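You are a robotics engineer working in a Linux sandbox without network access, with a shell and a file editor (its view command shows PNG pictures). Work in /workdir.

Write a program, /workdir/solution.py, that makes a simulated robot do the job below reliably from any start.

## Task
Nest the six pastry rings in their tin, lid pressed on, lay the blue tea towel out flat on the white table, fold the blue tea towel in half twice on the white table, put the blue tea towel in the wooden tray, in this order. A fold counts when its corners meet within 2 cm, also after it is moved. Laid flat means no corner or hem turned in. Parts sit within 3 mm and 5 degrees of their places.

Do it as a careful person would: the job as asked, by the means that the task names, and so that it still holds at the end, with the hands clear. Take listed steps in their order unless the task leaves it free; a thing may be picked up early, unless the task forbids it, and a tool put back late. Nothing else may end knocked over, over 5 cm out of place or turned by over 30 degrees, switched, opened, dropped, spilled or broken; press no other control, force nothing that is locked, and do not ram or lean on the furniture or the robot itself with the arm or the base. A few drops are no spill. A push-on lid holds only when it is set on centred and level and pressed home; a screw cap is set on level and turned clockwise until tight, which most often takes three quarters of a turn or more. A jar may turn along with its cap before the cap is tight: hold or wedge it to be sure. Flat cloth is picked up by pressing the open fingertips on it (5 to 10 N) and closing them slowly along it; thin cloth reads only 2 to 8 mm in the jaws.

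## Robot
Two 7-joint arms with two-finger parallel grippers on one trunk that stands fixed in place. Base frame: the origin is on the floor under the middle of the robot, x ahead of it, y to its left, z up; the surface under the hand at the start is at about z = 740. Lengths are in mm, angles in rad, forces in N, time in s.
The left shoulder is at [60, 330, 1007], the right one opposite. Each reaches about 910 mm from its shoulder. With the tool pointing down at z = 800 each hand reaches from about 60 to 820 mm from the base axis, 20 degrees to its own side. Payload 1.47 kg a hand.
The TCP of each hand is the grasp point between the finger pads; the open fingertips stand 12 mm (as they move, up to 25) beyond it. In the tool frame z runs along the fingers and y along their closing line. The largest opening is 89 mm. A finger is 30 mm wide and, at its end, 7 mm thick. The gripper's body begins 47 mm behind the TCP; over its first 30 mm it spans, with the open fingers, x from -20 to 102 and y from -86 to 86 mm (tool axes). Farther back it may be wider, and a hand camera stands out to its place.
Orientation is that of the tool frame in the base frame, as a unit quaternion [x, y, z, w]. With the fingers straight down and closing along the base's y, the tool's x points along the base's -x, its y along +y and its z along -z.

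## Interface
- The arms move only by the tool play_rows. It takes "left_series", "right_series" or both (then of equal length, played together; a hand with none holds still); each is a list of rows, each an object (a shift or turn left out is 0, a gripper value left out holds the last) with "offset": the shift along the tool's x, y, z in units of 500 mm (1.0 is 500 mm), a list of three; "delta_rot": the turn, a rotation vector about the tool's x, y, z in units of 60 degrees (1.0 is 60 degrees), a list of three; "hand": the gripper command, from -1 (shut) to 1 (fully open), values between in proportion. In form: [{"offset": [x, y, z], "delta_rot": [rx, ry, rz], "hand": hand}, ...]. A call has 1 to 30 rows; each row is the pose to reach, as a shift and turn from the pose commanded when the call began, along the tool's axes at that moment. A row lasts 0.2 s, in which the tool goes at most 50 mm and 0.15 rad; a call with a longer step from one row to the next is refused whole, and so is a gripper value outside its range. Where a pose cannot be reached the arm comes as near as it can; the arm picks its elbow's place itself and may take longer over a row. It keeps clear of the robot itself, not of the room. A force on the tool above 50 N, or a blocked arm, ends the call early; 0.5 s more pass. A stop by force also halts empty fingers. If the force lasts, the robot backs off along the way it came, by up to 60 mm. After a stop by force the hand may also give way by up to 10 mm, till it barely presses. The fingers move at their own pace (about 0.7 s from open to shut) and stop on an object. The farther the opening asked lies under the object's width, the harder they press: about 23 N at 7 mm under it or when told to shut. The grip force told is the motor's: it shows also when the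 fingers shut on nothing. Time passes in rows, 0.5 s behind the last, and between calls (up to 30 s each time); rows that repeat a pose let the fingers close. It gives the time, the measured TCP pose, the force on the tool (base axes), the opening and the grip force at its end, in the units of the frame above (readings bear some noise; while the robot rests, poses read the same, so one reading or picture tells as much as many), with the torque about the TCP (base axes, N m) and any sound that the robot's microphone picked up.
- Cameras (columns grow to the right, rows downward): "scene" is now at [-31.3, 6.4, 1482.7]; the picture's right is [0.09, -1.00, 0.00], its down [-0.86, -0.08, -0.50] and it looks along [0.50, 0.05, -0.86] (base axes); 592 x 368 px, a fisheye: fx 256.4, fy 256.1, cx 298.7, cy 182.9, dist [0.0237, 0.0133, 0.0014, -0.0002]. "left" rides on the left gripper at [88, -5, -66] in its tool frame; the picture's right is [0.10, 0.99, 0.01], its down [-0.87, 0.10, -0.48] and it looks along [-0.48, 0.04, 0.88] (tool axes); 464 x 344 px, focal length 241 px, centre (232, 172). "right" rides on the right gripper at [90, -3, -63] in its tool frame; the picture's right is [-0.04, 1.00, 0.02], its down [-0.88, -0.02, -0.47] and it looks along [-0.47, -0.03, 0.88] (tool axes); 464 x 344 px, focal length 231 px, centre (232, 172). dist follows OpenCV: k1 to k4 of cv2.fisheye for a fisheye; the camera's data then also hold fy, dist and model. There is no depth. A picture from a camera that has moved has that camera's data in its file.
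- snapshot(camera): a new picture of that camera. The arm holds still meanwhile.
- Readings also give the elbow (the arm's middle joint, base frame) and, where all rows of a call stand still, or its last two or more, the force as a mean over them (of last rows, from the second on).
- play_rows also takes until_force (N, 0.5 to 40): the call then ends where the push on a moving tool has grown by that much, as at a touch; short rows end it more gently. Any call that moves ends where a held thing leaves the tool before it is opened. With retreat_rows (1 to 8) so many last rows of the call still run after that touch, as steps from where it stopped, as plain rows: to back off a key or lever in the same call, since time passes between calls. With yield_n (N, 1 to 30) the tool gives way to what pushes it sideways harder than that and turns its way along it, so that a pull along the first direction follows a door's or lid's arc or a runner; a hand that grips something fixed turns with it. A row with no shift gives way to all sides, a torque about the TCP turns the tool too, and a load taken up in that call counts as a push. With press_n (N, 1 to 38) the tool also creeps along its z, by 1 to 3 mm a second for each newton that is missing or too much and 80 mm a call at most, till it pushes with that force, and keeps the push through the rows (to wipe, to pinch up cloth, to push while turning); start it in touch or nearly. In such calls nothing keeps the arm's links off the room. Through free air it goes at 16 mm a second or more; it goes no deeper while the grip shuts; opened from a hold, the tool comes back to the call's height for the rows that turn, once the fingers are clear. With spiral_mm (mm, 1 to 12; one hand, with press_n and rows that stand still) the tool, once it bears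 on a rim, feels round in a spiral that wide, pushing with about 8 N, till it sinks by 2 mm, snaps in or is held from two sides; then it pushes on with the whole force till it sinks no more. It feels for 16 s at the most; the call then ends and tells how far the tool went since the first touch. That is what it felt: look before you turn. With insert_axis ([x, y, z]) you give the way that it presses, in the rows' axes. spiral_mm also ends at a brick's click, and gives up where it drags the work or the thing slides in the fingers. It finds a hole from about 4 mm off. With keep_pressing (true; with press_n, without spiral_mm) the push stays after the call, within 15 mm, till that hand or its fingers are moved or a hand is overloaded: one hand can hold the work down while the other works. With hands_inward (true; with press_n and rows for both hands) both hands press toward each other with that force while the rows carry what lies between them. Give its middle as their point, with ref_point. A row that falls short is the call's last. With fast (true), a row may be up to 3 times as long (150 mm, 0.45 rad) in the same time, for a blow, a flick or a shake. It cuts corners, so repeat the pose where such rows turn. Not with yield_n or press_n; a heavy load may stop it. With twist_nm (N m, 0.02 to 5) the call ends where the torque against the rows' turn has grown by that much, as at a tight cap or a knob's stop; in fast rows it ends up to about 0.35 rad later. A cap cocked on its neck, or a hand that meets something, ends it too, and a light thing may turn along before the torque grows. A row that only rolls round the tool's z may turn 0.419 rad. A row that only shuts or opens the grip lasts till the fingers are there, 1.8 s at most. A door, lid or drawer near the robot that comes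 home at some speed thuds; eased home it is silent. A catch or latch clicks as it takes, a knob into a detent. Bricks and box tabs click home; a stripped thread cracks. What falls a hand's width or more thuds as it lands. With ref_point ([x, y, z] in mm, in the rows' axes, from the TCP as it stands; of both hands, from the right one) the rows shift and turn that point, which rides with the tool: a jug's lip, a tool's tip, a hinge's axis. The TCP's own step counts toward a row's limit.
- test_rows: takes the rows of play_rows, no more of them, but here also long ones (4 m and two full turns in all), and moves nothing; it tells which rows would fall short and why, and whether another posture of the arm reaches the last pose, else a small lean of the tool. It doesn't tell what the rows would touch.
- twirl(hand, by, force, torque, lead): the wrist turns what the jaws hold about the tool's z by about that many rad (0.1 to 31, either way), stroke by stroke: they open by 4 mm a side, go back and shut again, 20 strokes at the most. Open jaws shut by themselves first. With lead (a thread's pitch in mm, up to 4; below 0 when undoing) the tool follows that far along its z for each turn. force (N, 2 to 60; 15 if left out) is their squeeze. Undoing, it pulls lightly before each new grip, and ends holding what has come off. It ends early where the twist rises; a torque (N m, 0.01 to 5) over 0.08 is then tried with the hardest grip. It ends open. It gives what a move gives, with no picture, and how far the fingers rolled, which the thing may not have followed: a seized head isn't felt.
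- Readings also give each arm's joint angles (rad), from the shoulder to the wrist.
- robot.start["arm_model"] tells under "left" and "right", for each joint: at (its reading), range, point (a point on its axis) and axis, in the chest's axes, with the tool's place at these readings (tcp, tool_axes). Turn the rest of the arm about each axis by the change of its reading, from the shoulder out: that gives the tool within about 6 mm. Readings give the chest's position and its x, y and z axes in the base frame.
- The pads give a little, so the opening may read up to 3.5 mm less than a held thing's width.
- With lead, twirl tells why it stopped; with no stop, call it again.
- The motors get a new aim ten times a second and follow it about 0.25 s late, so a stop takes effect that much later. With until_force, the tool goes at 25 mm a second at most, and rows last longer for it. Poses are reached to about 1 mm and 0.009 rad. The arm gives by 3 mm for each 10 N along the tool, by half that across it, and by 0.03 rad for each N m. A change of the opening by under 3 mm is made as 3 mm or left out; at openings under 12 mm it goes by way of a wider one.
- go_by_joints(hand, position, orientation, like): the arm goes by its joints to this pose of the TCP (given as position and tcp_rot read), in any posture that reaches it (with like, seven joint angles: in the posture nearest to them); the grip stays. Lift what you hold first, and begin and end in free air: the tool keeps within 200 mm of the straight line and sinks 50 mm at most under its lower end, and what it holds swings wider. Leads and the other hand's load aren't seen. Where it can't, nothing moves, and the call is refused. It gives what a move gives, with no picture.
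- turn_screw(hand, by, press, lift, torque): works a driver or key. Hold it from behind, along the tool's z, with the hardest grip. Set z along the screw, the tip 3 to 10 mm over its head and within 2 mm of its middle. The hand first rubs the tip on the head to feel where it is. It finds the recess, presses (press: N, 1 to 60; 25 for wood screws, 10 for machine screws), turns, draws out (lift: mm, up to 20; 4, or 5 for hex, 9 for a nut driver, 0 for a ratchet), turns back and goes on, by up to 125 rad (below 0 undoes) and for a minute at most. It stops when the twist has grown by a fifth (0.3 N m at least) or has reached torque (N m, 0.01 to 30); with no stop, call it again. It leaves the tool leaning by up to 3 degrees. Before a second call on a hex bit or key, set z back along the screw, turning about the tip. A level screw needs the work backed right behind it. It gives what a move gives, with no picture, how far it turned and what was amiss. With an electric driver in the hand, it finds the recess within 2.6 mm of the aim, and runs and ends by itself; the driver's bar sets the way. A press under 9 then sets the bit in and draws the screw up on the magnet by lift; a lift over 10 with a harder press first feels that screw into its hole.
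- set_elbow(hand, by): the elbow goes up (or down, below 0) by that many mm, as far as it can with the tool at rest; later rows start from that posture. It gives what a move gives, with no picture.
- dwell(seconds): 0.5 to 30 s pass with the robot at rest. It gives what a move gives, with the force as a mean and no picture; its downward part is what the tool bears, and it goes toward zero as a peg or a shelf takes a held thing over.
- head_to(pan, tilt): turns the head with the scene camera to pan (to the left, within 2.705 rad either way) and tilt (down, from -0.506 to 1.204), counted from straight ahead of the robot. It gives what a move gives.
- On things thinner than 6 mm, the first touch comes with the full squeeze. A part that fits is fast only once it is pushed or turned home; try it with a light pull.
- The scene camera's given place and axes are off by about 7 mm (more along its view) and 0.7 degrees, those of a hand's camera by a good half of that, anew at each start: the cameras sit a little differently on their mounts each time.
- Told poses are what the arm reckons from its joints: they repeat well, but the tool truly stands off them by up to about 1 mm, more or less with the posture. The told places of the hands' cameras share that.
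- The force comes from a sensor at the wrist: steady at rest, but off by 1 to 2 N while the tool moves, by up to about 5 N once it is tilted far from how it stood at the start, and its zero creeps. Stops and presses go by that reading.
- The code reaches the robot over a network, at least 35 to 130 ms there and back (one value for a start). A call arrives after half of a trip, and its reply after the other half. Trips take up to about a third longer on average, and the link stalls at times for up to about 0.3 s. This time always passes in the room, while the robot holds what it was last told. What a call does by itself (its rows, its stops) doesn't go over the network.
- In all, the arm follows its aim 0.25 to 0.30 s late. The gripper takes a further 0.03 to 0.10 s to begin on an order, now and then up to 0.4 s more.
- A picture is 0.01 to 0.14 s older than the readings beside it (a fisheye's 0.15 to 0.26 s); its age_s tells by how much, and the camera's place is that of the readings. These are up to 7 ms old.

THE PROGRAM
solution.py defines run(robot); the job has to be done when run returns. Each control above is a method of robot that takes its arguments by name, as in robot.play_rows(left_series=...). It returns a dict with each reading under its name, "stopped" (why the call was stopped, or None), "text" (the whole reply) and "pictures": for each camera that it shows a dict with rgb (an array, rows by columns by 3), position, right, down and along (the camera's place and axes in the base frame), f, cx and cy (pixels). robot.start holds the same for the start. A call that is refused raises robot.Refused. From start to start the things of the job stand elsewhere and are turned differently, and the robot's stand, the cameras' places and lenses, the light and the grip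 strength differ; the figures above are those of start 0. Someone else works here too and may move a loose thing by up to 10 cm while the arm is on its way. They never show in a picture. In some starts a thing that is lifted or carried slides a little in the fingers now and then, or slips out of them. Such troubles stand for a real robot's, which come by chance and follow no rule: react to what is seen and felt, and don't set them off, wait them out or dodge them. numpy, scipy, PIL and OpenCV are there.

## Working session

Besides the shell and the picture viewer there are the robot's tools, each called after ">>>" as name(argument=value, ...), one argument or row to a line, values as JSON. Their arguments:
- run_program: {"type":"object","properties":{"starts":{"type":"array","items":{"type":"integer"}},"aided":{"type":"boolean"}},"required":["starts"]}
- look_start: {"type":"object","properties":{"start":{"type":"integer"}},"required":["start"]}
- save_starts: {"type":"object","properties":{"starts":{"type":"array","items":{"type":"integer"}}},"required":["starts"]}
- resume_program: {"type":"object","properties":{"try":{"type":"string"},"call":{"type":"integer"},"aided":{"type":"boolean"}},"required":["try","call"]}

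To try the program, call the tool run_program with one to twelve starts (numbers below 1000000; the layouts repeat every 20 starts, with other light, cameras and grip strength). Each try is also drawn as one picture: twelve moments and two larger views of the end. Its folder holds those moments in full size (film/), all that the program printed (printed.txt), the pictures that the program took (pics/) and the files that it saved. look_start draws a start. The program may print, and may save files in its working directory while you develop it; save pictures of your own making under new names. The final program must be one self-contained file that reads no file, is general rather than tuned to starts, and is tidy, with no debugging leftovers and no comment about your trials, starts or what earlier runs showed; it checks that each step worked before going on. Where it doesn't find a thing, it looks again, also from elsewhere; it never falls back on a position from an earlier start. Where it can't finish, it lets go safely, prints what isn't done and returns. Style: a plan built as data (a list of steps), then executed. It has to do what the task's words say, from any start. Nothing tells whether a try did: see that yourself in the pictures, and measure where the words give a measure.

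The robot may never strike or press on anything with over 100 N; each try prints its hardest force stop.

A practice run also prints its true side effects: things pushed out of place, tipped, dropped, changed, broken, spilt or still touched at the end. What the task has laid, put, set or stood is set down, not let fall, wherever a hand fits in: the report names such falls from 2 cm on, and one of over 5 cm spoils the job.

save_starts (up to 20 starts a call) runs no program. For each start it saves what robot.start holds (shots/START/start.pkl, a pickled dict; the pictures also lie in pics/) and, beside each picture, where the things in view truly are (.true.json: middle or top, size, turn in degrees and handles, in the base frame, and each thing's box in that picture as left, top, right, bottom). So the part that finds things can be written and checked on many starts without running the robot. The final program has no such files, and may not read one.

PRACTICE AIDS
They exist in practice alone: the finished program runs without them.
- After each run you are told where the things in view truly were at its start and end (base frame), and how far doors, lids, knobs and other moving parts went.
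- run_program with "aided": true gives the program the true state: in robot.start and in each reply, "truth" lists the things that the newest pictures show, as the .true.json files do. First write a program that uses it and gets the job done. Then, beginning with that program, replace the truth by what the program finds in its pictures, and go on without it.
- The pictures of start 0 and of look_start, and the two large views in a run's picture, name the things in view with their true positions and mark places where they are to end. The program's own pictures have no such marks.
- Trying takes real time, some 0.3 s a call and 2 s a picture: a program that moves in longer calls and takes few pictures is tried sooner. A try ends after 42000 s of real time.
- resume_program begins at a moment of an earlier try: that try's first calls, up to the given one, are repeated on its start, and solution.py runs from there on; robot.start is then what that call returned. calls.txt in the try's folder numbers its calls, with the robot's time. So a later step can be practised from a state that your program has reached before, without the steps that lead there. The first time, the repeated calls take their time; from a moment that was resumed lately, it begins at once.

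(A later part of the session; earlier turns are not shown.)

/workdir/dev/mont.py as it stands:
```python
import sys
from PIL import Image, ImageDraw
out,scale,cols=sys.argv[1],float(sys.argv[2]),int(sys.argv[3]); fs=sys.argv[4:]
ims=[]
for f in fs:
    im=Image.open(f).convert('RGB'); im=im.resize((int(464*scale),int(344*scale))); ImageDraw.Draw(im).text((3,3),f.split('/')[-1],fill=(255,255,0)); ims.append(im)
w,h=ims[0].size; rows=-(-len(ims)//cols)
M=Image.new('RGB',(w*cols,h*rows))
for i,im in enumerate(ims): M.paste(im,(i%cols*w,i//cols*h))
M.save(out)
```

```bash
cd /workdir && P=runs/114_start207/pics; python dev/mont.py view/m.png 0.8 4 $P/012_left.png $P/046_left.png $P/048_left.png $P/050_left.png $P/059_left.png $P/061_left.png $P/064_left.png $P/066_left.png $P/073_left.png $P/094_left.png $P/162_left.png $P/164_left.png; cat src/30_circles.py
```

```text
# ---------------------------------------------------------------- round things in pictures

DIRECTIONS = heading(np.linspace(0, 2 * np.pi, 144, endpoint=False))
OFFSETS = np.linspace(-8, 8, 161)


@dataclass(eq=False)
class Part:
    """A ring, the tin or the lid, as a picture shows it; the radius tells which."""
    centre: np.ndarray
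    radius: float
    score: float


def edge_field(light, seen):
    """Edges as complex numbers: twice the angle of their normal, and a strength up to 1."""
    along_rows, along_columns = np.gradient(light)
    slope = along_rows + 1j * along_columns
    grain = 2.5 * np.median(np.abs(slope[seen])) if seen.any() else 1.0
    return (slope ** 2 / (np.abs(slope) ** 2 + grain ** 2 + 1e-9) * seen).astype(np.complex64)


def circle_scores(view, grid, z, radii):
    """For each radius, a map of how well the picture's edges follow a level circle there."""
    colours, seen = view.sample(at(grid.xy, z))
    pixel = (view.position[2] - z) / view.picture["f"]
    edges = edge_field(ndimage.gaussian_filter(brightness(colours), 0.6 * pixel / grid.cell), seen)
    half = int(max(radii) / grid.cell) + 6
    span = np.arange(-half, half + 1) * grid.cell
    offset = span[:, None] + 1j * span[None, :]
    scores = []
    for radius in radii:
        weight = np.exp(-0.5 * ((np.abs(offset) - radius) / np.hypot(0.5, 0.6 * pixel)) ** 2)
        kernel = (weight / weight.sum() * np.exp(-2j * np.angle(offset))).astype(np.complex64)
        scores.append(signal.fftconvolve(edges, kernel, mode="same").real)
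    return np.array(scores)


def tube_scores(view, grid, foot, top, radii):
    """Like circle_scores, for an upright tube: its rim and its foot both count."""
    radii = np.asarray(radii)
    rims = circle_scores(view, grid, top, radii - WALL / 2)
    feet = circle_scores(view, grid, foot, radii - 0.75 * WALL)
    return rims + 0.6 * ndimage.maximum_filter(feet, (1, 3, 3))


def radial_rise(view, image, centre, radius, z):
    """How an image rises outward across a circle, from -1 to 1, by direction and by offset."""
    points = centre + DIRECTIONS[:, None] * (radius + OFFSETS)[:, None]
    values, seen = view.sample(at(points, z), image)
    rise = ndimage.gaussian_filter(values, (1.5, 2.5), order=(0, 1), mode=("wrap", "nearest")) * seen
    near = np.abs(rise[:, np.abs(OFFSETS) < 5])
    return np.clip(rise / (near.max(axis=1, keepdims=True) + 3 * np.median(near) + 1e-9), -1, 1)


def trace_circle(strength, centre, edges=(0.0,), reach=3.0):
    """The centre at which circles at these offsets gather the most strength, and their mean strength."""
    best = np.zeros(2)
    for span in (reach, reach / 8):
        shifts = Grid.around(best, span, span / 10).xy.reshape(-1, 2)
        offsets = (shifts @ DIRECTIONS.T)[:, None] + np.array(edges)[:, None]
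        columns = np.rint(np.interp(offsets, OFFSETS, np.arange(len(OFFSETS)))).astype(int)
        scores = strength[np.arange(len(DIRECTIONS)), columns].mean(axis=(1, 2))
        best = shifts[scores.argmax()]
    return centre + best, float(scores.max())


def trace_ring(view, centre, radius, top, reach=1.5):
    rise = radial_rise(view, brightness(view.rgb), centre, radius, top)
    return trace_circle(np.abs(rise) ** 0.7, centre, (0.0, -WALL), reach)


def hollow_darkness(view, ring, z):
    """How clearly the table shows dark through a ring: between its near rim and its far foot."""
    near_side = DIRECTIONS @ (ring.centre - view.position[:2]) < 0
    rise = radial_rise(view, brightness(view.rgb), ring.centre, ring.radius - WALL, z + RING_HEIGHT * near_side[:, None])
    return trace_circle(rise, ring.centre, reach=1.5)[1]


def trace_tin(view, centre, z, reach=3.0):
    """The tin by its rim, which is brighter than the hollow it surrounds."""
    rise = radial_rise(view, brightness(view.rgb), centre, TIN_RADIUS - WALL, z + TIN_HEIGHT)
    return max((trace_circle(rise, centre, (edge,), reach) for edge in np.linspace(-1.2, 0.3, 6)), key=lambda fit: fit[1])


def trace_nested(view, centre, radius, floor):
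    """The innermost ring in the tin, by its bluish top and by its wall against the dark floor."""
    logs = np.log(view.rgb + 25)
    steel = logs[..., 2] - 0.5 * logs[..., 0]
    far_side = DIRECTIONS @ unit(centre - view.position[:2]) > 0.2
    for reach in (min(6.0, TIN_RADIUS - WALL - radius), 1.5):
        inner, outer = (radial_rise(view, steel, centre, edge, floor + RING_HEIGHT) for edge in (radius - WALL, radius))
        foot = radial_rise(view, brightness(view.rgb), centre, radius - WALL, floor) * far_side[:, None]
        centre, score = trace_circle(np.minimum(inner, -outer) / 2 + (inner - outer) / 4 + foot, centre, reach=reach)
    return centre, score


def find_lid(view, grid, z):
    """The red lid, lying at the height z, by its outline."""
    red, _ = view.tints()
    redness, seen = view.sample(at(grid.xy, z + LID_HEIGHT / 2), red)
    depth = ndimage.distance_transform_edt(np.pad((redness > 0.35) & seen, 1))[1:-1, 1:-1] * grid.cell
    centre, score = grid.place(np.unravel_index(depth.argmax(), depth.shape)), 0.0
    if depth.max() > 0.7 * LID_RADIUS:
        far_side = DIRECTIONS @ (centre - view.position[:2]) + LID_RADIUS > 0
        for reach in (5.0, 2.0):
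            rise = radial_rise(view, -red, centre, LID_RADIUS, z + LID_HEIGHT * far_side[:, None])
            centre, score = trace_circle(rise, centre, reach=reach)
    return Part(centre, LID_RADIUS, 2 * score)


def find_tubes(view, grid, foot, top, radii):
    scores = tube_scores(view, grid, foot, top, radii)
    best = ndimage.maximum_filter(scores, (1, int(31 / grid.cell), int(31 / grid.cell)))
    peaks = np.argwhere((scores > 0.5) & (scores == best) & (scores > best.max(axis=0) - 0.25))
    return [Part(grid.place(index), radii[size], float(scores[size][tuple(index)])) for size, *index in peaks]


def find_toppled(views, places, z, radius):
    """Of these places, the one that looks most like a ring lying on its side; and the yaw of its axis."""
    arch = radius * (heading(np.linspace(0, np.pi, 7)) + (0, 1))
    points = np.array([[(along, *point) for along in (-out, out) for point in arch] for out in (RING_HEIGHT / 2, 7)])
    ways = np.stack([np.cross(points[0] - (0, 0, radius), (1, 0, 0)) / radius, np.tile((1, 0, 0), (2 * len(arch), 1))])
    yaws = np.arange(0, np.pi, np.pi / 16)
    scores, looks = np.zeros((len(yaws), len(places), 2)), np.full((len(places), 1), 0.3)
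    for view in views:
        edges = edge_field(ndimage.gaussian_filter(brightness(view.rgb), 1.0), view.usable > 0)
        seen = view.sample(at(places[None], z))[1][0] & (np.linalg.norm(places - view.position[:2], axis=1) < 240)
        looks[seen] += 1
        for score, yaw in zip(scores, yaws):
            pixels, onward = (view.project(at(places[seen], z)[:, None, None] + model @ turn([0, 0, -yaw]))
                              for model in (points, points + ways))
            found = ndimage.map_coordinates(edges, (pixels[..., 1], pixels[..., 0]), order=0)
            score[seen] -= (found * np.exp(-2j * np.angle((onward - pixels) @ (1j, 1)))).real.mean(axis=-1)
    scores = (scores / looks).min(axis=-1)
    yaw, place = np.unravel_index(scores.argmax(), scores.shape)
    return Part(places[place], radius, float(scores.max())), yaws[yaw]


def distinct(parts):
    """Of sightings that overlap, the clearest."""
    kept = []
    for part in sorted(parts, key=lambda part: -part.score):
        if all(distance(part.centre, other.centre) > 0.8 * (part.radius + other.radius) for other in kept):
            kept.append(part)
    return kept


def spot_parts(view, grid, z):
    """The steel rings, the cream tin and the red lid that stand on this patch of the table."""
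    red, blue = view.tints()

    def off_colour(part, top, expected):
        band = at(part.centre + (part.radius - np.arange(0.5, 6))[:, None, None] * DIRECTIONS, top)
        return max(distance([view.sample(band, image)[0].mean() for image in (red, blue)], expected) - 0.08, 0)

    rings = find_tubes(view, grid, z, z + RING_HEIGHT, RING_RADII)
    tins = find_tubes(view, grid, z + TIN_FLOOR, z + TIN_HEIGHT, [TIN_RADIUS])
    for ring in rings:
        ring.centre, rim = trace_ring(view, ring.centre, ring.radius, z + RING_HEIGHT)
        ring.score += rim + hollow_darkness(view, ring, z) - 0.9 - 2.5 * off_colour(ring, z + RING_HEIGHT, (-0.02, 0.02))
    for tin in tins:
        tin.centre, rim = trace_tin(view, trace_tin(view, tin.centre, z, 7.0)[0], z)
        tin.score += rim - 4 * off_colour(tin, z + TIN_HEIGHT, (0.04, -0.12))
    return distinct([part for part in rings + tins + [find_lid(view, grid, z)] if part.score > 0.6])
```

View /workdir/view/m.png

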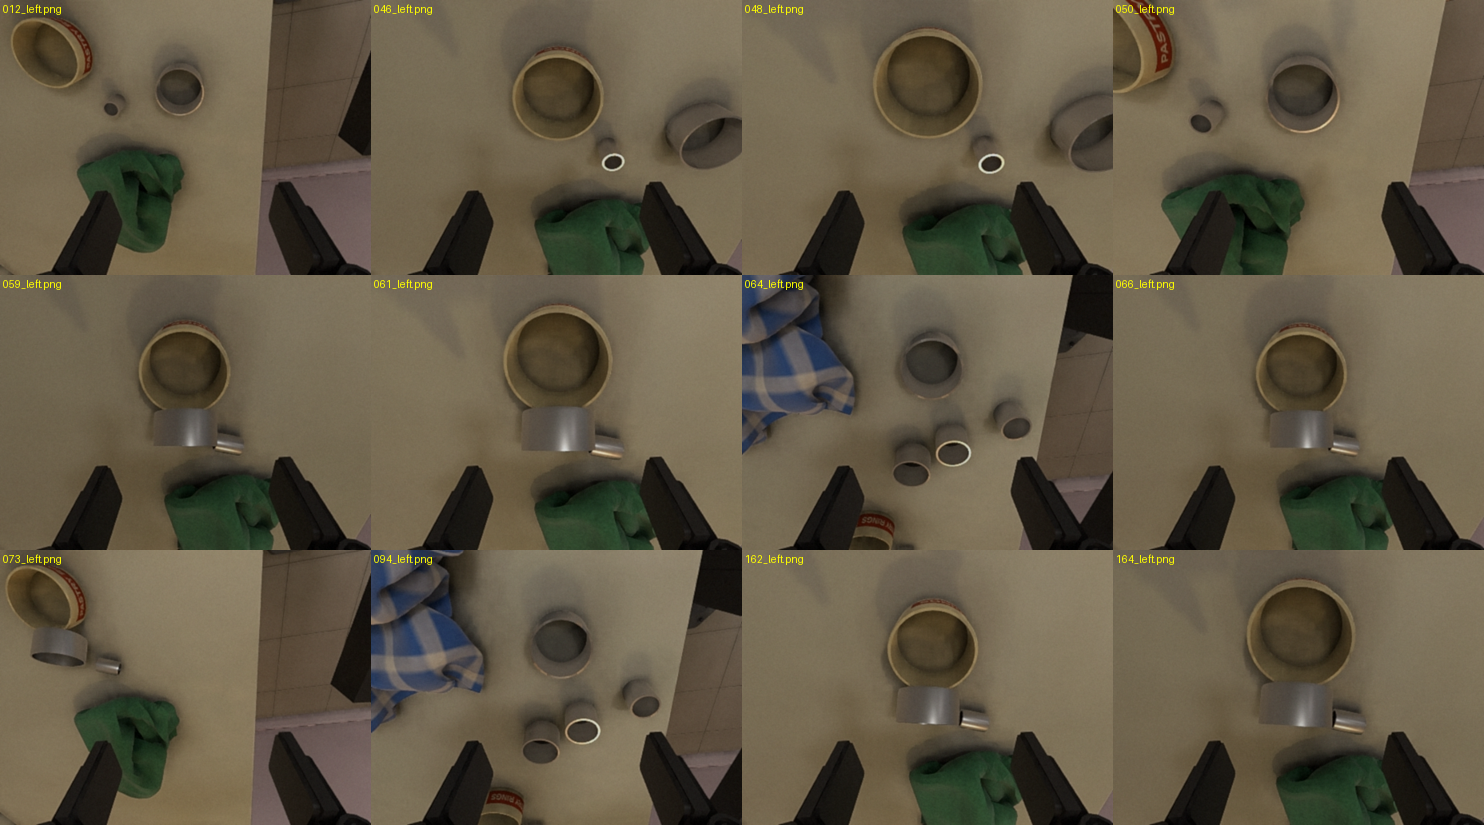

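```bash
cd /workdir && cat src/72_towel.py
```

```text
class TowelWork:
    """Spreads the towel in the lane between the tin and the tray, folds it and puts it away."""

    def __init__(self, bench):
        self.bench, self.rig, self.hands = bench, bench.rig, Hands(bench)
        self.tried = []  # the tips at which the towel, as it lies, did not come up
        self.tray_home = None  # where the tray belongs, while it is elsewhere

    @cached_property
    def lane(self):
        """The frame of the free lane: from the front edge, along its middle."""
        table, (left, right) = self.bench.table, self.bench.lane_sides()
        return Frame(table.place((0, max((left + right) / 2, left - TOWEL_WIDTH / 2 - 55))), table.yaw)

    def abreast(self, depth, height, span, turns=(1, 1), lean=0.0, swing=0.0, tilts=(0.0, 0.0), across=0.0):
        """Both hands side by side over the lane.

        turns: each wrist's outward turn, in right angles. lean: the fingers point ahead by this much.
        swing: the pair is turned about its middle. tilts: each hand's fingers point inward by this much.
        """
        line = Frame(self.lane.place((depth, across)), self.lane.yaw + swing)
        return {hand: self.hands.spot(hand, line.place((0, SIDE[hand] * span / 2)), height,
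                                      line.yaw + SIDE[hand] * turned * np.pi / 2, (lean, -SIDE[hand] * inward) @ line.axes)
                for hand, turned, inward in zip(HANDS, turns, tilts)}

    # Looking

    def border(self, views, centre=None, half=380.0, cell=1.5, height=3.0):
        grid = Grid.around(self.lane.place((250, 0)) if centre is None else centre, half, cell)
        return outline(towel_mask(views, grid, self.bench.z + height, self.bench.table), grid)

    def look_down(self, hand, xy, height, yaw):
        """A picture of a place from a hand that stands this high."""
        self.hands.carry({hand: self.hands.spot(hand, xy + (45 - 0.3 * height) * heading(yaw), height, yaw)},
                         step=45, hold=1, opening=OPEN)
        return self.rig.look(hand)

    def survey(self, depth, height, across=0.0):
        """Pictures from both hands over the lane."""
        self.hands.carry(self.abreast(depth, height, 250, tilts=(0.35, 0.35), across=across), step=45, hold=1, opening=OPEN)
        self.rig.relax(HANDS)
        return [self.rig.look(hand) for hand in HANDS]

    def sheet(self, folds, slack=14.0):
        """The towel's outline in the lane, which has to be that of so many folds, and the pictures that show it."""
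        depth, height, length, width = SHAPES[folds]
        views = self.survey(depth, height)
        across = self.lane.local(self.border(views))[:, 1].mean()
        if abs(across) > 50:
            views = self.survey(depth, height, across)
        sheet = fit_sheet(self.border(views), self.lane.yaw)
        for near, far in ((0, 1), (3, 2)):
            side = sheet.corners[near] - sheet.corners[far]
            if folds and self.lane.local(sheet.corners[near])[0] < 5 and np.linalg.norm(side) > length - OVERHANG - 24:
                sheet.corners[near] = sheet.corners[far] + (length - 2) * unit(side)
        if not sheet.measures(length, width, slack) or self.bench.off_tray(sheet.corners).min() < 0:
            raise Stuck("the towel does not lie " + ("squarely folded" if folds else "flat"))
        return sheet, views

    # Finding a short edge

    def room(self, xy):
        """How far a place lies from the tin, the tray and the drop in front of the table."""
        bench = self.bench
        return min(distance(xy, bench.tin.centre) - LID_RADIUS, bench.off_tray(xy), bench.table.local(xy)[0] + 15)

    def take_tip(self, hand, tip, turned):
        """Look at a tip from close by and pinch it; if it stays down, reach lower with the outer finger."""
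        for rise in (0.0, 3.5):
            view = self.look_down(hand, tip.place, 125, self.hands.across(hand, tip, turned))
            border = self.border([view], tip.place, 130, 1.0)
            outward = border @ -tip.inward - 3 * np.maximum(np.linalg.norm(border - tip.place, axis=1) - 30, 0)
            close = tip_at(border, int(outward.argmax()))
            if distance(close.place, tip.place) > 55 or self.room(close.place) < ELBOW_ROOM - 7:
                raise Stuck("the towel's tip was no longer in its place")
            with suppress(Stuck):
                return self.hands.scoop({hand: close}, turned, 52, rise)
            self.hands.release([hand], 52)
        raise Stuck("the towel's tip did not come up")

    def take_any_tip(self, middle):
        """Pinch a tip, if possible an open corner of one layer, or else the towel's middle; gives the hand."""
        bench = self.bench
        bench.park("left")
        views = [self.look_down("right", middle + (0, 10), 360, -np.pi / 2)]
        border = self.border(views, middle)

        def strain(tip, hand):
            return max(distance(tip.place, SHOULDER[hand]) - FULL_REACH, 0) - 0.02 * SIDE[hand] * self.lane.local(tip.place)[1]

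        def merit(choice):
            tip = choice[0]
            misses = sum(distance(tip.place, place) < 40 for place in self.tried)
            return (1000 * corner_likeness(views, tip, bench.z + 3) - 0.4 * self.lane.local(tip.place)[0]
                    - strain(*choice) - 400 * misses)

        choices = [(tip, min(HANDS, key=partial(strain, tip))) for tip in find_tips(border) if self.room(tip.place) > ELBOW_ROOM]
        if not choices:
            self.hands.gather({"right": (border.mean(axis=0), -np.pi / 2)}, 60, floor=TRAY_FLOOR + 5)
            return "right"
        for spare in range(min(len(choices), 3))[::-1]:
            tip, hand = max(choices, key=merit)
            self.tried.append(tip.place)
            bench.park(OTHER[hand])
            self.take_tip(hand, tip, 0)
            if self.rig.opening(hand) < ONE_PLEAT or not spare:
                return hand
            self.rig.shift([hand], z=-12)
            self.hands.release([hand], 52)
            self.rig.shift([hand], z=70)

    def take_lowest_corner(self, hand):
        """Draw the lowest corner of the hanging towel out over the table and pinch it; gives how far it hung."""
        hands, lane, holder, side = self.hands, self.lane, OTHER[hand], SIDE[hand]

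        def held(across, height):
            return hands.spot(holder, lane.place((140, side * across)), height, lane.yaw - 0.4 * side)

        aside, yaw = lane.place((140, side * 310)), lane.yaw + side * 1.5 * np.pi
        hands.carry({holder: [hands.spot(holder, hands.tips(holder), 130), held(60, 600)],
                     hand: [hands.spot(hand, lane.place((200, side * 350)), 240),
                            hands.spot(hand, aside, 240, yaw, 0.55 * heading(yaw))]})
        self.tried.clear()
        hands.release([hand], OPEN)
        plane = Grid((-160, 200), (160, 550), 2.0)
        squares = blue_squares(hanging_dye(self.rig.look(hand), hands.tips(holder), lane.axes[0], plane), plane)
        length = plane.xy[squares, 1].max(initial=280) + 12
        hands.carry({holder: [held(140, length + 40), held(0, length - 40), held(-230, length - 215)]}, step=25)
        view = self.look_down(hand, lane.place((140, side * 90)), 250, yaw)
        tip = farthest_tip(self.border([view], lane.place((140, side * 60)), 250), side * lane.axes[1])
        if side * lane.local(tip.place)[1] < -30 or self.room(tip.place) < ELBOW_ROOM:
            raise Stuck("the towel's lowest corner did not come to lie in the open")
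        self.take_tip(hand, tip, 2)
        return length

    def open_tips(self, view):
        """The tips that lie free in front of the hands."""
        return [tip for tip in find_tips(self.border([view]))
                if self.lane.local(tip.place)[0] < 260 and self.room(tip.place) > ELBOW_ROOM]

    def lay_loose_corners(self, length):
        """Spread the hands and trail the towel's loose corners onto the table behind them.

        The hand next to the uppermost corner keeps its hold and is given; the other one lets go.
        """
        hands, lane = self.hands, self.lane

        def ridge(depth, height, span):
            return {hand: hands.spot(hand, lane.place((depth, SIDE[hand] * span / 2 - 15)), height) for hand in HANDS}

        hands.carry(ridge(90, 350, hands.span()))
        span = hands.stretch(min(length - 15, 480))
        hands.carry(together(ridge(20, 350, span), ridge(100, 270, span), ridge(350, 125, span)), step=25)
        tips = [lane.local(tip.place) for tip in self.open_tips(self.rig.look("scene"))]
        keeper = HANDS[int(min(tips, key=tuple)[1] < -15)] if tips else min(HANDS, key=self.rig.opening)
        self.lay_down(OTHER[keeper])
        return keeper

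    def lay_down(self, hand):
        """Lay one hand's part of the towel down at the back, and raise the hand."""
        hands, place = self.hands, self.lane.place((330, 145 * SIDE[hand] - 15))
        hands.carry({hand: hands.spot(hand, place, 40)})
        hands.release([hand], 50)
        hands.carry({hand: hands.spot(hand, place, 180)}, step=45)

    def take_next_corner(self, hand):
        """Pinch the loose corner that shares a short edge with the other hand's; False if it does not show."""
        lane, held = self.lane, self.hands.tips(OTHER[hand])
        view = self.look_down(hand, lane.place((160, -40 * SIDE[hand])), 250, lane.yaw + SIDE[hand] * np.pi)

        def misfit(tip):
            return abs(distance(at(tip.place, self.bench.z), held) - TOWEL_WIDTH + 70) + 50 * abs(tip.angle - np.pi / 2)

        tips = [tip for tip in self.open_tips(view) if misfit(tip) < 75]
        if tips:
            self.take_tip(hand, min(tips, key=misfit), 1)
        else:
            self.bench.park(hand)
        return bool(tips)

    def take_short_edge(self, middle):
        """Pass the towel from hand to hand till they have the corners of a short edge; gives the hand that had its first."""
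        keeper = self.take_any_tip(middle)
        for _ in range(7):
            length = self.take_lowest_corner(OTHER[keeper])
            if length > TOWEL_LENGTH - 20:
                keeper = self.lay_loose_corners(length)
                if not self.take_next_corner(OTHER[keeper]):
                    continue
                if self.rig.opening(keeper) < ONE_PLEAT:
                    return keeper
            keeper = OTHER[keeper]
            self.hands.carry({keeper: self.hands.spot(keeper, self.lane.place((160, 70 * SIDE[keeper])), 110)})
            self.lay_down(OTHER[keeper])
        raise Stuck("no short edge of the towel was found")

    def hang(self, span, limit, turns):
        """Raise the towel by two corners and draw them apart; gives the span at which to carry it."""
        self.hands.carry(self.abreast(HANG_DEPTH, HANG, span, turns))
        return self.hands.stretch(limit)

    def hanging_width(self):
        top, plane = at(self.lane.place((HANG_DEPTH, 0)), self.bench.z + HANG), Grid((-220, 90), (220, 240), 3.0)
        dye = ndimage.uniform_filter(hanging_dye(self.rig.look("scene"), top, self.lane.axes[1], plane), 5)
        mask = largest_patch(ndimage.grey_closing(dye, 7) > max(0.15, 0.3 * np.percentile(dye, 99)))
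        return mask.sum(axis=0).mean() * plane.cell

    def untwist(self, keeper):
        """Turn the hand whose corner was not seen till the towel hangs wide; gives the hands' span and turns."""
        self.hands.carry(self.abreast(HANG_DEPTH, 220, 250, [0.5 if hand == keeper else 1 for hand in HANDS]))
        widths, span = {}, 265
        for turned in (0.7, 3):
            turns = tuple(turned if hand == keeper else 1.2 for hand in HANDS)
            span = self.hang(span - 30, 265, turns)
            if span < 225:
                raise Stuck("the hands do not have the towel by its corners")
            widths[span, turns] = self.hanging_width()
            if widths[span, turns] > TOWEL_WIDTH - 32:
                break
        span, turns = max(widths, key=widths.get)
        self.hands.carry(self.abreast(HANG_DEPTH, HANG, span, turns))
        return span, turns

    def take_corners(self, depth, end):
        """Pinch both corners of the towel's far (1) or near (-1) end, sliding it clear first; False unless they lie open."""
        for needed in (ELBOW_ROOM, ELBOW_ROOM, ELBOW_ROOM - 5):
            border = self.border(self.survey(depth, 200))
            tips = {hand: farthest_tip(border, (end, SIDE[hand]) @ self.lane.axes) for hand in HANDS}
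            left, right = (tips[hand].place for hand in HANDS)
            if abs(distance(left, right) - TOWEL_WIDTH + 12) > 24 or not all(tip.square for tip in tips.values()):
                break
            if min(self.room(left), self.room(right)) > needed:
                self.hands.scoop(tips, 1, 44)
                return True
            start = Frame((left + right) / 2, bearing(left - right) - np.pi / 2)
            if min(self.room(start.place((-40 * end, side * SLIDE_SPAN / 2))) for side in (1, -1)) < 20:
                break
            aside = np.clip(-self.lane.local(start.origin)[1], -40, 40)
            self.hands.slide(start, Frame(start.place((30, aside)), self.lane.yaw), -40 * end)
        return False

    def open_out(self, middle):
        """Get hold of a short edge and trail the other one flat over the table."""
        span, turns = self.untwist(self.take_short_edge(middle))
        self.hands.carry(together(*[self.abreast(depth, height, span, turns) for depth, height in
                                    ((490, 475), (240, 360), (-30, 200), (130, 120), (130, 30))]))
        self.hands.release(HANDS, 50)
        self.hands.carry(self.abreast(130, 140, span, turns), step=45)

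    # Laying out, folding and putting away

    def lay_flat(self):
        """Take the towel up by two open corners and draw it flat over the table's front edge."""
        hands = self.hands
        self.bench.park(*HANDS)
        border = self.border([self.rig.look("scene")], half=600, cell=3.0)
        nearly_flat = cv2.contourArea(border.astype(np.float32)) > 0.8 * TOWEL_LENGTH * TOWEL_WIDTH
        if not (nearly_flat and self.take_corners(120, -1)):
            self.open_out(border.mean(axis=0))
            if not self.take_corners(220, 1):
                raise Stuck("the towel's far corners do not lie open")
        span = self.hang(265, 300, (1, 1))
        hands.carry(together(*[self.abreast(depth, height, span, (turned, turned), lean) for depth, height, turned, lean in (
            (-45, HANG, 1, 0), (-45, 420, 1, 0), (60, 370, 1, 0), (240, 180, 1, 0), (410, 50, 1.3, 0), (480, 16, 1.5, 0.4))]))
        hands.release(HANDS, 30)
        self.rig.shift(HANDS, z=35, opening=60)

    def draw_back(self):
        """Draw the flat towel back by its near end, which unrolls the tips that were pinched."""
        start = self.sheet(0, 30)[0].frame
        self.hands.slide(start, Frame(start.place((-24, 0)), start.yaw), 38 - TOWEL_LENGTH / 2)

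    def square_up(self):
        """Press the corners flat by pairs, and draw out the shorter diagonal till the towel lies square."""
        for round_ in range(3):
            sheet, _ = self.sheet(0, 16)
            skew = distance(*sheet.corners[::2]) - distance(*sheet.corners[1::2]) - FOLD_SKEW
            short, long = ({"left": sheet.tip(index + 2), "right": sheet.tip(index)} for index in (int(skew > 0), int(skew <= 0)))
            if not round_:
                self.hands.press(long)
            elif abs(skew) < 5:
                return
            self.hands.press(short, pull=min(2 + 0.45 * abs(skew), 10))

    def spread(self):
        self.lay_flat()
        self.draw_back()
        self.square_up()

    def check_flat(self):
        if self.sheet(0)[0].blunt[1:3].max() > 13:
            raise Stuck("a corner of the towel is turned in")

    def fold(self):
        """Lift the towel by the middles of its long edges and draw both halves over the front edge together."""
        hands, lane = self.hands, self.lane
        sheet, views = self.sheet(0)
        left, right = edge_middles(views, sheet.corners, self.bench.z + 3)
        crease = Frame((left + right) / 2, (2 * sheet.frame.yaw + bearing(left - right) - np.pi / 2) / 3)
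        span, drop = distance(left, right) - 32, TOWEL_LENGTH / 2
        hands.gather({hand: (crease.place((ahead, SIDE[hand] * span / 2)), crease.yaw + SIDE[hand] * np.pi / 2)
                      for hand, ahead in zip(HANDS, (-1.5, 2))}, 46)
        held, end = partial(self.abreast, span=span - 3), drop - 14
        hands.carry({hand: shifted(self.rig.aim[hand], -2 * SIDE[hand] * crease.axes[1], drop - 20) for hand in HANDS})
        hands.carry(together(held(lane.local(crease.origin)[0], drop + 25), held(-45, drop + 25), held(-45, drop - 50),
                             held(40, drop - 75), held(115, 120), held(end - 55, 55, lean=-0.2),
                             held(end - 28, 25, lean=-0.5), held(end, 12, lean=-0.5)), step=25)
        hands.release(HANDS, 26)
        hands.carry(together(held(end + 22, 52, lean=-0.5), held(end, 130)))

    def slide_to_edge(self, folds, across=-10):
        """Slide the folded towel till its loose ends overhang the table; gives its corners."""
        lane, length = self.lane, SHAPES[folds][2]
        for _ in range(4):
            sheet, _ = self.sheet(folds, 20)
            if np.abs(lane.local(sheet.corners[[0, 3]])[:, 0] + OVERHANG).max() < 9:
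                return sheet.corners
            goal = Frame(lane.place((length / 2 - OVERHANG - 3, across)), lane.yaw)
            if folds == 1:
                self.hands.slide(sheet.frame, goal, -35)
            else:
                self.bench.park("left")
                self.hands.slide(sheet.frame, goal, -15, ["right"])
        raise Stuck("the towel did not slide to the table's edge")

    def lying_end(self):
        """The frame of the end that lies on the table below the hands: its origin is the right corner."""
        lane = self.lane
        border = self.border([self.rig.look(hand) for hand in HANDS], lane.place((100, 0)), 220, 1.0)
        depth, across = lane.local(border).T
        middle = np.abs(across) < 70
        end = middle & (depth < depth[middle].min(initial=200) + 50)
        if end.sum() < 50:
            raise Stuck("the towel's end did not come to lie on the table")
        slope, offset = np.polyfit(across[end], depth[end], 1)
        edge = Frame(lane.place((offset, 0)), lane.yaw - slope)
        ahead, aside = edge.local(border).T
        side = (np.abs(ahead - 35) < 20) & (aside < 0)
        if not side.any():
            raise Stuck("the towel's end does not lie open")
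        return Frame(edge.place((0, np.median(aside[side]))), edge.yaw)

    def fold_again(self):
        """Lift the folded towel by one side, trail the other side onto the table and lay the first back on it."""
        hands, lane = self.hands, self.lane
        corners = self.slide_to_edge(1)
        crease, loose = corners[2:]
        edge, width = Frame(loose, bearing(crease - loose)), distance(crease, loose)
        swings = np.linspace(-np.pi / 2, 0, 6)
        hands.carry(together(*[self.abreast(130, 150, 290, (2.5, 1), swing=swing) for swing in swings[[2, 0]]]), step=45)
        hands.carry({"left": hands.spot("left", crease, 100), "right": hands.spot("right", loose, 100)})
        beside = hands.clasp("right", loose, 1)
        hands.carry({"right": hands.spot("right", beside - 48 * lane.axes[1], 20, lean=-0.35 * lane.axes[1])})
        hands.scoop({"left": Tip(crease, unit((-1, -1) @ edge.axes), np.pi / 2)}, 1.5, 46, 1.5)
        grips = {"left": np.array([27, width - 31]), "right": np.array([36, edge.local(beside)[0] - 3])}
        held = partial(self.abreast, span=grips["left"][1] - grips["right"][1] - 3, turns=(3, 1), tilts=(0.25, 0))
        hands.carry(together(held(130, 200, swing=swings[0]), *[held(130, 335, swing=swing) for swing in swings]), step=25)
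        hands.carry(together(held(-45, 335), held(-45, 250), held(40, 225), held(325, 125)), step=25)
        end = Frame(lane.place((100, -(grips["left"][1] + grips["right"][1]) / 2)), lane.yaw)

        def over(ahead, height, lean, turns=(2.5, 1)):
            return {hand: hands.spot(hand, end.place(grips[hand] + (ahead + 3, 2.5)), height, end.yaw + SIDE[hand] * turned * np.pi / 2,
                                     slant @ end.axes) for hand, turned, slant in zip(HANDS, turns, ((lean / 4, -0.25), (lean, 0)))}

        for _ in range(2):
            hands.carry(over(100, 110, 0, (3, 1)), step=15, hold=1)
            end = self.lying_end()
        hands.carry(together(over(60, 85, 0.3), over(20, 50, 0.5)), step=15)
        self.rig.move(over(0, 20, 0.5), step=5, hold=1, until_force=10)
        hands.release(HANDS, 30)
        hands.carry(over(-25, 50, 0.5), opening=70)
        hands.carry(over(20, 130, 0))
        hands.press({"right": Tip(end.origin, unit((1, 1) @ end.axes), np.pi / 2)}, floor=5)

    def slide_tray(self, *route):
        """Take the tray by the wall that faces the lane and slide it through these frames."""
        bench, hands, rig = self.bench, self.hands, self.rig

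        def at_wall(tray, height=16):
            return hands.spot("right", tray.place((-30, (TRAY_SIZE[1] - TRAY_WALL) / 2 - 3)), height, tray.yaw - np.pi)

        bench.travel({"right": at_wall(bench.tray, 40)}, opening=46)
        if not rig.go("right", at_wall(bench.tray), step=5, until_force=5):
            raise Stuck("the fingers did not get over the tray's wall")
        rig.grip(["right"], 0)
        if rig.opening("right") > EMPTY:
            rig.go("right", *map(at_wall, route), step=20, hold=1)
        rig.grip(["right"], 30)
        rig.shift(["right"], z=60)
        bench.look_at_tray(route[-1])
        if distance(bench.tray.origin, route[-1].origin) > 25:
            raise Stuck("the tray did not slide along")
        bench.tray = route[-1]

    def tray_route(self):
        """The tray's way from beside the lane, behind the towel, till it lies across the lane."""
        stations = [*np.linspace((350, -320, 0), (350, -130, np.pi / 2), 7), (295, -10, np.pi / 2)]
        return [Frame(self.lane.place((depth, across)), self.lane.yaw + turned) for depth, across, turned in stations]

    def put_away(self):
        """Draw the tray up, take the folded towel by both of its open corners and trail it in."""
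        bench, hands, lane = self.bench, self.hands, self.lane
        aside = max(range(0, 131, 10), key=lambda by: min(bench.table.place((0, by - TOWEL_LENGTH / 4))[0], EDGE_ROOM))
        corners = self.slide_to_edge(2, lane.local(bench.table.origin)[1] + aside)
        bench.find_tray()
        self.tray_home = self.tray_home or bench.tray
        self.slide_tray(*self.tray_route())

        start = lane.local(corners[[0, 3]].mean(axis=0))
        goal = lane.local(bench.tray.place((0, TOWEL_WIDTH / 4 - 9)))

        def held(edge, ahead, height, span, tilt=0.5):
            return self.abreast(edge[0] + 5 + ahead, height, span, (2, 2), tilts=(tilt, tilt), across=edge[1])

        for height in (200, 100):
            hands.carry(held(start, 0.3 * height, height, 220, CLASP_TILT), step=45)
        for hand, corner in (("right", corners[0]), ("left", corners[3])):
            hands.clasp(hand, corner, SIDE[hand])
            self.rig.shift([hand], -14 * SIDE[hand] * lane.axes[1], 4)
        span, rise = hands.span(), ((20, 45), (72, 100), (150, 150), (175, 170), (175, 220))
        hands.carry(together(*[held(start, *stage, span) for stage in rise]), step=20)
        hands.carry(together(*[held(goal, *stage, span) for stage in rise[::-1]]), step=20)
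        hands.carry(held(goal, 0, 22, span + 4), step=10, hold=1)
        hands.release(HANDS, 30)
        hands.carry(held(goal, 0, 56, 200), opening=70)
        hands.carry(held(goal, 20, 110, 260))
        hands.press({hand: Tip(lane.place(goal + (0, SIDE[hand] * TOWEL_LENGTH / 4)), unit((1, -SIDE[hand]) @ lane.axes), np.pi / 2)
                     for hand in HANDS}, floor=TRAY_FLOOR + 5, turned=2.5)

    def check_put_away(self):
        bench = self.bench
        view = bench.find_tray()
        sheet = fit_sheet(self.border([view], bench.tray.origin, 260, height=TRAY_FLOOR + 5), bench.tray.yaw)
        if not sheet.measures(TOWEL_LENGTH / 2, TOWEL_WIDTH / 2, 24) or bench.off_tray(sheet.corners).max() > 10:
            raise Stuck("the towel does not lie folded in the tray")

    def return_tray(self):
        if self.tray_home:
            self.bench.find_tray()
            route = [self.tray_home, *self.tray_route()]
            reached = np.argmin([distance(frame.origin, self.bench.tray.origin) for frame in route[1:]])
            self.slide_tray(*route[reached::-1])
            self.tray_home = None

    def check_tray_home(self):
        if self.tray_home:
            raise Stuck("the tray is not back in its place")
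        self.check_put_away()

    def let_go(self):
        """Bring what the hands still hold of the towel down in the lane, put the tray back and clear the hands."""
        hands, rig = self.hands, self.rig

        def bring(depth, height):
            way = self.lane.place((depth, 0)) - np.mean([hands.tips(hand)[:2] for hand in hands.holding], axis=0)
            rig.move({hand: hands.spot(hand, hands.tips(hand)[:2] + way, height) for hand in hands.holding}, step=30)

        with suppress(Stuck):
            self.bench.park(*set(HANDS) - hands.holding)
        if any(hands.tips(hand)[2] > self.bench.z + 60 for hand in hands.holding):
            bring(150, 430)
            for hand in [hand for hand in hands.holding if rig.opening(hand) < EMPTY]:
                hands.release([hand], OPEN)
                self.bench.park(hand)
            if hands.holding:
                bring(380, 65 if len(hands.holding) == 2 else 35)
        if hands.holding:
            hands.release(list(hands.holding), 50)
        self.return_tray()
        self.bench.park(*HANDS)
```

```bash
cd /workdir && cat src/70_hands.py src/34_cloth.py
```

```text
# ---------------------------------------------------------------- handling the towel

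HANG_DEPTH = 180.0
HANG = 485.0  # fingertips this far over the table hold the towel clear of it by a short edge
ELBOW_ROOM = 27.0  # what the fingers need around a corner
OVERHANG = 24.0  # how far the folded towel's loose ends are slid over the table's edge
SLIDE_SPAN = 270.0
CLASP_TILT = 0.75
EDGE_ROOM = 211.0  # a hand fits between the trunk and a table's edge that is this far ahead
FOLD_SKEW = 6.0  # of the flat towel's diagonals: it gives the outer layer its longer way round the second fold
ONE_PLEAT = 3.1  # shut jaws that read more than this hold several layers
EMPTY = 0.7  # shut jaws that read less than this hold no cloth
# By the number of folds: the depth and height from which the towel is looked at, its length along the lane and its width.
SHAPES = ((270, 260, TOWEL_LENGTH, TOWEL_WIDTH), (190, 170, TOWEL_LENGTH / 2, TOWEL_WIDTH),
          (160, 150, TOWEL_WIDTH / 2, TOWEL_LENGTH / 2))


def together(*stations):
    """Each hand's waypoints, from stations that give a pose for each hand."""
    return {hand: [station[hand] for station in stations] for hand in stations[0]}


class Hands:
    """Pinches, carries and lets go of cloth."""

    def __init__(self, bench):
        self.bench, self.rig = bench, bench.rig
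        self.holding = set()

    def spot(self, hand, xy, height, yaw=None, lean=(0.0, 0.0)):
        yaw = within_wrist(hand, xy, self.rig.aim[hand][3] if yaw is None else yaw)
        bend = 1 if self.rig.now[f"{hand}_joint angles"][5] > -0.15 else -1
        return reaching(hand, xy, self.bench.z + height, yaw, lean, bend)

    def tips(self, hand):
        return self.rig.position(hand) + fingertip(0) * self.rig.axes(hand)[:, 2]

    def across(self, hand, tip, turned=1.0):
        """The yaw at which the jaws close along a tip's middle line, nearest to so many right angles of outward turn."""
        yaws = yaw_choices(hand, tip.place, bearing(tip.inward) + np.pi / 2)
        return min(yaws, key=lambda yaw: abs(yaw - SIDE[hand] * turned * np.pi / 2))

    def span(self):
        return distance(self.tips("left"), self.tips("right"))

    def resting(self, hand, xy, yaw, opening, lean=(0.0, 0.0)):
        """The pose in which the lowest corner of the open fingertips is just over the table."""
        tool = self.spot(hand, xy, 0, yaw, lean)
        dip = np.abs(tool_axes(tool)[2, :2]) @ [FINGER_WIDTH / 2, opening / 2]
        return tips_at(xy, self.bench.z + 3.5 + dip, yaw, tool[4:], opening)

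    def pinch(self, shapes, opening):
        """Press the open fingertips on the cloth and close them; shapes give each hand's pose by opening."""
        rig = self.rig
        openings = np.r_[[opening] * 4, np.linspace(opening, 0, int(opening / 5.5) + 1)[1:], 0, 0]
        paths = {hand: [shape(width) for width in openings] for hand, shape in shapes.items()}
        self.carry({hand: [shifted(path[0], z=70), path[0]] for hand, path in paths.items()}, step=25, opening=opening)
        if not rig.move(paths, opening=openings, press_n=7):
            rig.grip(shapes, 0)
        if any(rig.opening(hand) > 18 for hand in shapes):
            rig.grip(shapes, opening)
            raise Stuck("the fingers closed on something other than the towel")
        self.holding |= set(shapes)
        self.carry({hand: shifted(path[-1], z=22) for hand, path in paths.items()})

    def scoop(self, tips, turned, opening, rise=0.0):
        """Pinch at tips: the inner finger pins the cloth, and the outer one sweeps the tip up to it."""
        def shape(hand, width):
            tip, tilt = tips[hand], min(np.arcsin(min(rise / (width + FINGER_THICKNESS), 1.0)), 0.36)
            middle = tip.place + (opening - 6 - np.cos(tilt) * width / 2) * tip.inward
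            tool = self.resting(hand, middle, self.across(hand, tip, turned), opening, tilt * tip.inward)
            return shifted(tool, z=np.sin(tilt) * (width - opening) / 2)

        self.pinch({hand: partial(shape, hand) for hand in tips}, opening)

    def gather(self, grips, opening, floor=0.0):
        """Pinch up a pleat between both fingers; grips give each hand's place and yaw."""
        tools = {hand: shifted(self.resting(hand, *grip, opening), z=floor) for hand, grip in grips.items()}
        self.pinch({hand: lambda _, tool=tool: tool for hand, tool in tools.items()}, opening)

    def clasp(self, hand, corner, side):
        """Take all layers by their faces at the overhanging left (1) or right (-1) corner; gives where the finger went in."""
        table = self.bench.table
        inward, yaw = -side * table.axes[1], table.yaw + SIDE[hand] * np.pi
        lowest = partial(tips_at, corner + 18 * inward, self.bench.z - 7, yaw, opening=OPEN)
        tilt = max(np.linspace(CLASP_TILT, 0.55, 9), key=lambda slant: min(arm_slack(hand, lowest(slant * inward)), 3))
        places = {gap: table.place((-FINGER_WIDTH / 2 - gap, table.local(corner)[1])) for gap in range(3, 14, 2)}
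        leans = [self.spot(hand, places[3] + ahead * inward, 38, yaw, tilt * inward)[4:] for ahead in (20, 65)]
        back = min(0, *np.dot(leans, table.axes[0])) * table.axes[0]

        def jaws(ahead, height, width=OPEN):
            middle = place + (ahead + np.cos(tilt) * width / 2) * inward - min(height, 0) * back
            return tips_at(middle, self.bench.z + height + np.sin(tilt) * width / 2, yaw, tilt * inward + back, width)

        for gap, place in places.items():
            low = gap - 40 + 25 * np.linalg.norm(back)
            self.carry({hand: [jaws(-15, 30), jaws(-15, 8)]}, step=20, opening=OPEN)
            past = self.rig.go(hand, jaws(-15, low), step=5, until_force=5)
            if past or not self.rig.now["stopped"]:
                break
        if not past:
            raise Stuck("the finger did not get past the table's edge")
        self.carry({hand: [jaws(18, low), jaws(24, -12), jaws(29, -2), jaws(36, 6)]}, step=7)
        widths = np.linspace(OPEN, 0, 9)[1:]
        self.holding.add(hand)
        self.carry({hand: [jaws(36, 6, width) for width in widths]}, opening=widths)
        return place

    def carry(self, goals, step=30.0, **options):
        if not self.rig.move(goals, step=step, **options):
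            raise Stuck(self.rig.now["stopped"] or "an arm did not get to its place")
        if any(self.rig.opening(hand) < EMPTY for hand in self.holding):
            raise Stuck("the towel is not in the grip")
        self.rig.raise_elbows(goals)

    def stretch(self, limit):
        """Draw the hands this far apart, or till the cloth between them is just taut; gives their distance."""
        rig = self.rig
        apart = unit((self.tips("left") - self.tips("right"))[:2])
        slack = (rig.force("right") - rig.force("left"))[:2] @ apart
        for _ in range(6):
            way = max(limit - self.span(), 2.0) / 2 * apart
            if rig.move({hand: shifted(rig.aim[hand], SIDE[hand] * way) for hand in HANDS}, step=3, until_force=1.3):
                break
            if (rig.force("right") - rig.force("left"))[:2] @ apart - slack > 1.0:
                self.carry({hand: shifted(rig.aim[hand], -3.5 * SIDE[hand] * apart) for hand in HANDS})
                break
        return self.span()

    def press(self, tips, floor=0.0, pull=0.0, turned=1.0):
        """Stroke outward over tips with the shut fingers, press on them and draw them outward by `pull`."""
        def pads(inset, height=0.0):
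            return {hand: shifted(self.resting(hand, tip.place + inset * tip.inward, self.across(hand, tip, turned), 0),
                                  z=floor + height) for hand, tip in tips.items()}

        self.carry(together(pads(48, 55), pads(48, 20)), step=25, opening=0)
        self.carry(together(pads(48, 6), pads(48, 6), pads(16, 6), pads(16, 3), pads(16, 0.5)), step=10)
        self.rig.move(together(*[pads(16)] * 7, *[pads(16 - pull)] * 3, pads(16 - pull / 2)), step=3, press_n=6)
        self.carry(pads(16 - pull / 2, 60))

    def slide(self, start, goal, ahead, hands=HANDS):
        """Press lightly on the towel, this far ahead of a frame's origin, and slide it to another frame."""
        across, turned, opening = (SLIDE_SPAN / 2, 1, 40) if len(hands) == 2 else (0, 2, 80)

        def pressing(frame, height=2.0):
            return {hand: shifted(self.resting(hand, frame.place((ahead, across * SIDE[hand])),
                                               frame.yaw + SIDE[hand] * turned * np.pi / 2, opening), z=height)
                    for hand in hands}

        self.carry(together(pressing(start, 60), pressing(start, 5)), opening=opening)
        self.rig.move(together(*[pressing(start)] * 6, pressing(goal), pressing(goal)), step=10, press_n=4.5)
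        self.rig.shift(hands, z=60)

    def release(self, hands, opening):
        self.rig.grip(hands, opening)
        self.holding -= set(hands)


# ---------------------------------------------------------------- the towel in pictures


@dataclass
class Tip:
    """A place where the towel's outline comes to a point."""
    place: np.ndarray
    inward: np.ndarray
    angle: float

    @property
    def square(self):
        return abs(self.angle - np.pi / 2) < 0.4


@dataclass
class Sheet:
    """A four-sided outline: its corners, counter-clockwise from the near right one, how blunt they are, and its worst flaw."""
    corners: np.ndarray
    blunt: np.ndarray
    flaw: float

    @property
    def sides(self):
        return np.linalg.norm(self.corners - np.roll(self.corners, -1, axis=0), axis=1)

    @property
    def frame(self):
        return Frame(self.corners.mean(axis=0), bearing([-1, 1, 1, -1] @ self.corners))

    def tip(self, index):
        corner = self.corners[index]
        return Tip(corner, unit(unit(self.corners[index - 1] - corner) + unit(self.corners[index - 3] - corner)), np.pi / 2)

    def measures(self, length, width, slack):
        """Whether it is a clean rectangle of this length ahead and this width across."""
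        return self.flaw < slack + 5 and np.abs(self.sides - [length, width] * 2).max() < slack


def grown(mask, by, grid):
    return ndimage.distance_transform_edt(~mask) * grid.cell <= by


def dye_map(views, points):
    """How blue these points look in the nearest pictures, and which of them any picture shows."""
    dye, seen = 0.0, 0.0
    for view in views:
        red, blue = view.tints()
        values, in_view = view.sample(points, (blue - red) * (blue > -0.12) * (view.rgb[..., 0] < 240))
        weight = in_view / np.linalg.norm(points - view.position, axis=-1) ** 8
        dye, seen = dye + values * weight, seen + weight
    return dye / (seen + 1e-60), seen > 0


def blue_squares(dye, grid):
    """The largest group of the towel's squares."""
    squares = dye > max(0.3, 0.55 * np.percentile(dye, 99.8))
    squares = ndimage.binary_opening(squares, iterations=int(np.ceil(1.4 / grid.cell)))
    return squares & largest_patch(grown(squares, 15, grid))


def towel_mask(views, grid, z, table):
    """The cells of the table that the towel covers: its blue squares and the pale stripes beside them."""
    dye, seen = dye_map(views, at(grid.xy, z))
    seen &= table.local(grid.xy)[..., 0] > 0
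    squares = blue_squares(dye * seen, grid)
    if squares.sum() * grid.cell ** 2 < 600:
        raise Stuck("the towel is not in sight")
    near = grown(squares, 16, grid) & seen
    around = grown(near, 25, grid) & ~near & seen
    total, weight = (cv2.GaussianBlur(around * layer, (0, 0), 12 / grid.cell) for layer in (dye.clip(-0.04, 0.16), 1.0))
    mask = near & (dye > 0.075 + total / (weight + 1e-4))
    return largest_patch(ndimage.binary_fill_holes(~grown(~grown(mask, 14, grid), 14, grid)))


def hanging_dye(view, top, sideways, grid):
    """How blue an upright plane looks; the grid runs sideways and down from a point."""
    return dye_map([view], top + grid.xy @ [at(sideways, 0), (0, 0, -1)])[0]


def outline(mask, grid):
    """Points along a patch's border, 2 mm apart."""
    contours, _ = cv2.findContours(mask.astype(np.uint8), cv2.RETR_EXTERNAL, cv2.CHAIN_APPROX_NONE)
    points = ndimage.gaussian_filter1d(grid.place(max(contours, key=len)[:, 0, ::-1]), 1.5, axis=0, mode="wrap")
    points = np.vstack([points, points[:1]])
    run = np.r_[0, np.cumsum(np.linalg.norm(np.diff(points, axis=0), axis=1))]
    return np.stack([np.interp(np.arange(0, run[-1], 2.0), run, axis) for axis in points.T], axis=-1)


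def tip_at(border, index):
    """The tip at a point of the border; where straight edges meet there, it is their crossing."""
    sides = [border[(index + way * np.arange(8, 36)) % len(border)] for way in (1, -1)]
    middles = [side.mean(axis=0) for side in sides]
    ways = [unit(np.linspace(-1, 1, len(side)) @ side) for side in sides]
    angle = float(np.arccos(np.clip(ways[0] @ ways[1], -1, 1)))
    runs = np.linalg.lstsq(np.transpose([ways[0], -ways[1]]), middles[1] - middles[0], rcond=None)[0]
    crossing = middles[0] + runs[0] * ways[0]
    if abs(angle - np.pi / 2) < 0.35 and distance(crossing, border[index]) < 13:
        return Tip(crossing, unit(ways[0] + ways[1]), angle)
    return Tip(border[index], unit(np.mean(middles, axis=0) - border[index]), angle)


def find_tips(border):
    """The border's outward points."""
    chord = np.roll(border, -15, axis=0) - np.roll(border, 15, axis=0)
    out = border - np.roll(border, 15, axis=0)
    sense = np.sign(cv2.contourArea(border.astype(np.float32), oriented=True))
    bulge = sense * (out[:, 0] * chord[:, 1] - out[:, 1] * chord[:, 0]) / (np.linalg.norm(chord, axis=1) + 1e-9)
    peaks = (bulge > 10) & (bulge == ndimage.maximum_filter1d(bulge, 25, mode="wrap"))
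    return [tip_at(border, index) for index in np.flatnonzero(peaks)]


def farthest_tip(border, direction):
    return tip_at(border, int(np.argmax(border @ direction)))


def corner_likeness(views, tip, z):
    """How well the outline and the squares at a tip match those of an open corner, up to 1."""
    grid = Grid.around(tip.place, 90, 1.5)
    dye, _ = dye_map(views, at(grid.xy, z))
    patch = Grid((-18, -18), (54, 54), 3.0).xy.reshape(-1, 2)
    patch = patch[patch.sum(axis=1) < 75]
    bands = [np.where((patch * TOWEL_ROWS / TOWEL_LENGTH + start) % 1 < STRIPE, 0.3, 1.0) * (patch > 0) for start in (0, STRIPE)]
    models = [first[:, 0] * second[:, 1] for first in bands for second in bands]
    places = Grid.around(tip.place, 12, 3.0).xy.reshape(-1, 1, 2)
    seen = np.vstack([grid.sample(dye, Frame(places, bearing(tip.inward) - np.pi / 4 + swing).place(patch))
                      for swing in np.linspace(-0.5, 0.5, 9)])
    return float(np.nan_to_num(1 - cdist(models, seen, "correlation")).max())


def edge_middles(views, corners, z):
    """The middles of the flat towel's left and right edges, counted off on its rows of squares."""
    starts, ways = corners[[3, 0]], corners[[2, 1]] - corners[[3, 0]]
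    run = (np.arange(20 * TOWEL_ROWS) + 0.5) / (20 * TOWEL_ROWS)
    dye, _ = dye_map(views, at(np.linspace(*(starts[:, None] + run[:, None] * ways[:, None]), 64), z))
    first_square = (1 - STRIPE) / 2 * np.sign(dye[:, 1:5].mean() - dye[:, -5:-1].mean())
    wave = np.exp(2j * np.pi * (TOWEL_ROWS * run - first_square)) * (np.abs(run - 0.5) < 2 / TOWEL_ROWS)
    ahead = np.angle([strip.mean(axis=0) @ wave for strip in (dye[2:10], dye[-10:-2])]) / (2 * np.pi * TOWEL_ROWS)
    return starts + (0.5 + ahead[:, None]) * ways


def fit_sheet(border, yaw):
    """The four straight sides that fit a border, as seen looking along this yaw."""
    turned = yaw + wrap(np.radians(cv2.minAreaRect(border.astype(np.float32))[2]) - yaw, np.pi / 2)
    normals, offsets = [], []
    for outward in turned + np.pi / 2 * np.arange(-2, 2):
        side = Frame(np.zeros(2), outward)
        out, along = side.local(border).T
        fitted = chosen = (out > out.max() - 45) & (np.abs(along - along.mean()) < 0.44 * np.ptp(along))
        if chosen.sum() < 10:
            raise Stuck("the towel does not have four sides")
        for _ in range(4):
            slope, offset = np.polyfit(along[fitted], out[fitted], 1)
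            off = np.abs(out - slope * along - offset)
            fitted = chosen & (off <= np.percentile(off[chosen], 75))
        normals.append(side.place((1.0, -slope)))
        offsets.append(offset)
    corners = np.array([np.linalg.solve([normals[i], normals[i - 3]], [offsets[i], offsets[i - 3]]) for i in range(4)])
    off = np.abs(border @ np.transpose(normals) - offsets).min(axis=1)
    blunt = np.linalg.norm(border - corners[:, None], axis=-1).min(axis=1)
    return Sheet(corners, blunt, float(max(off.max(), blunt.max())))
```

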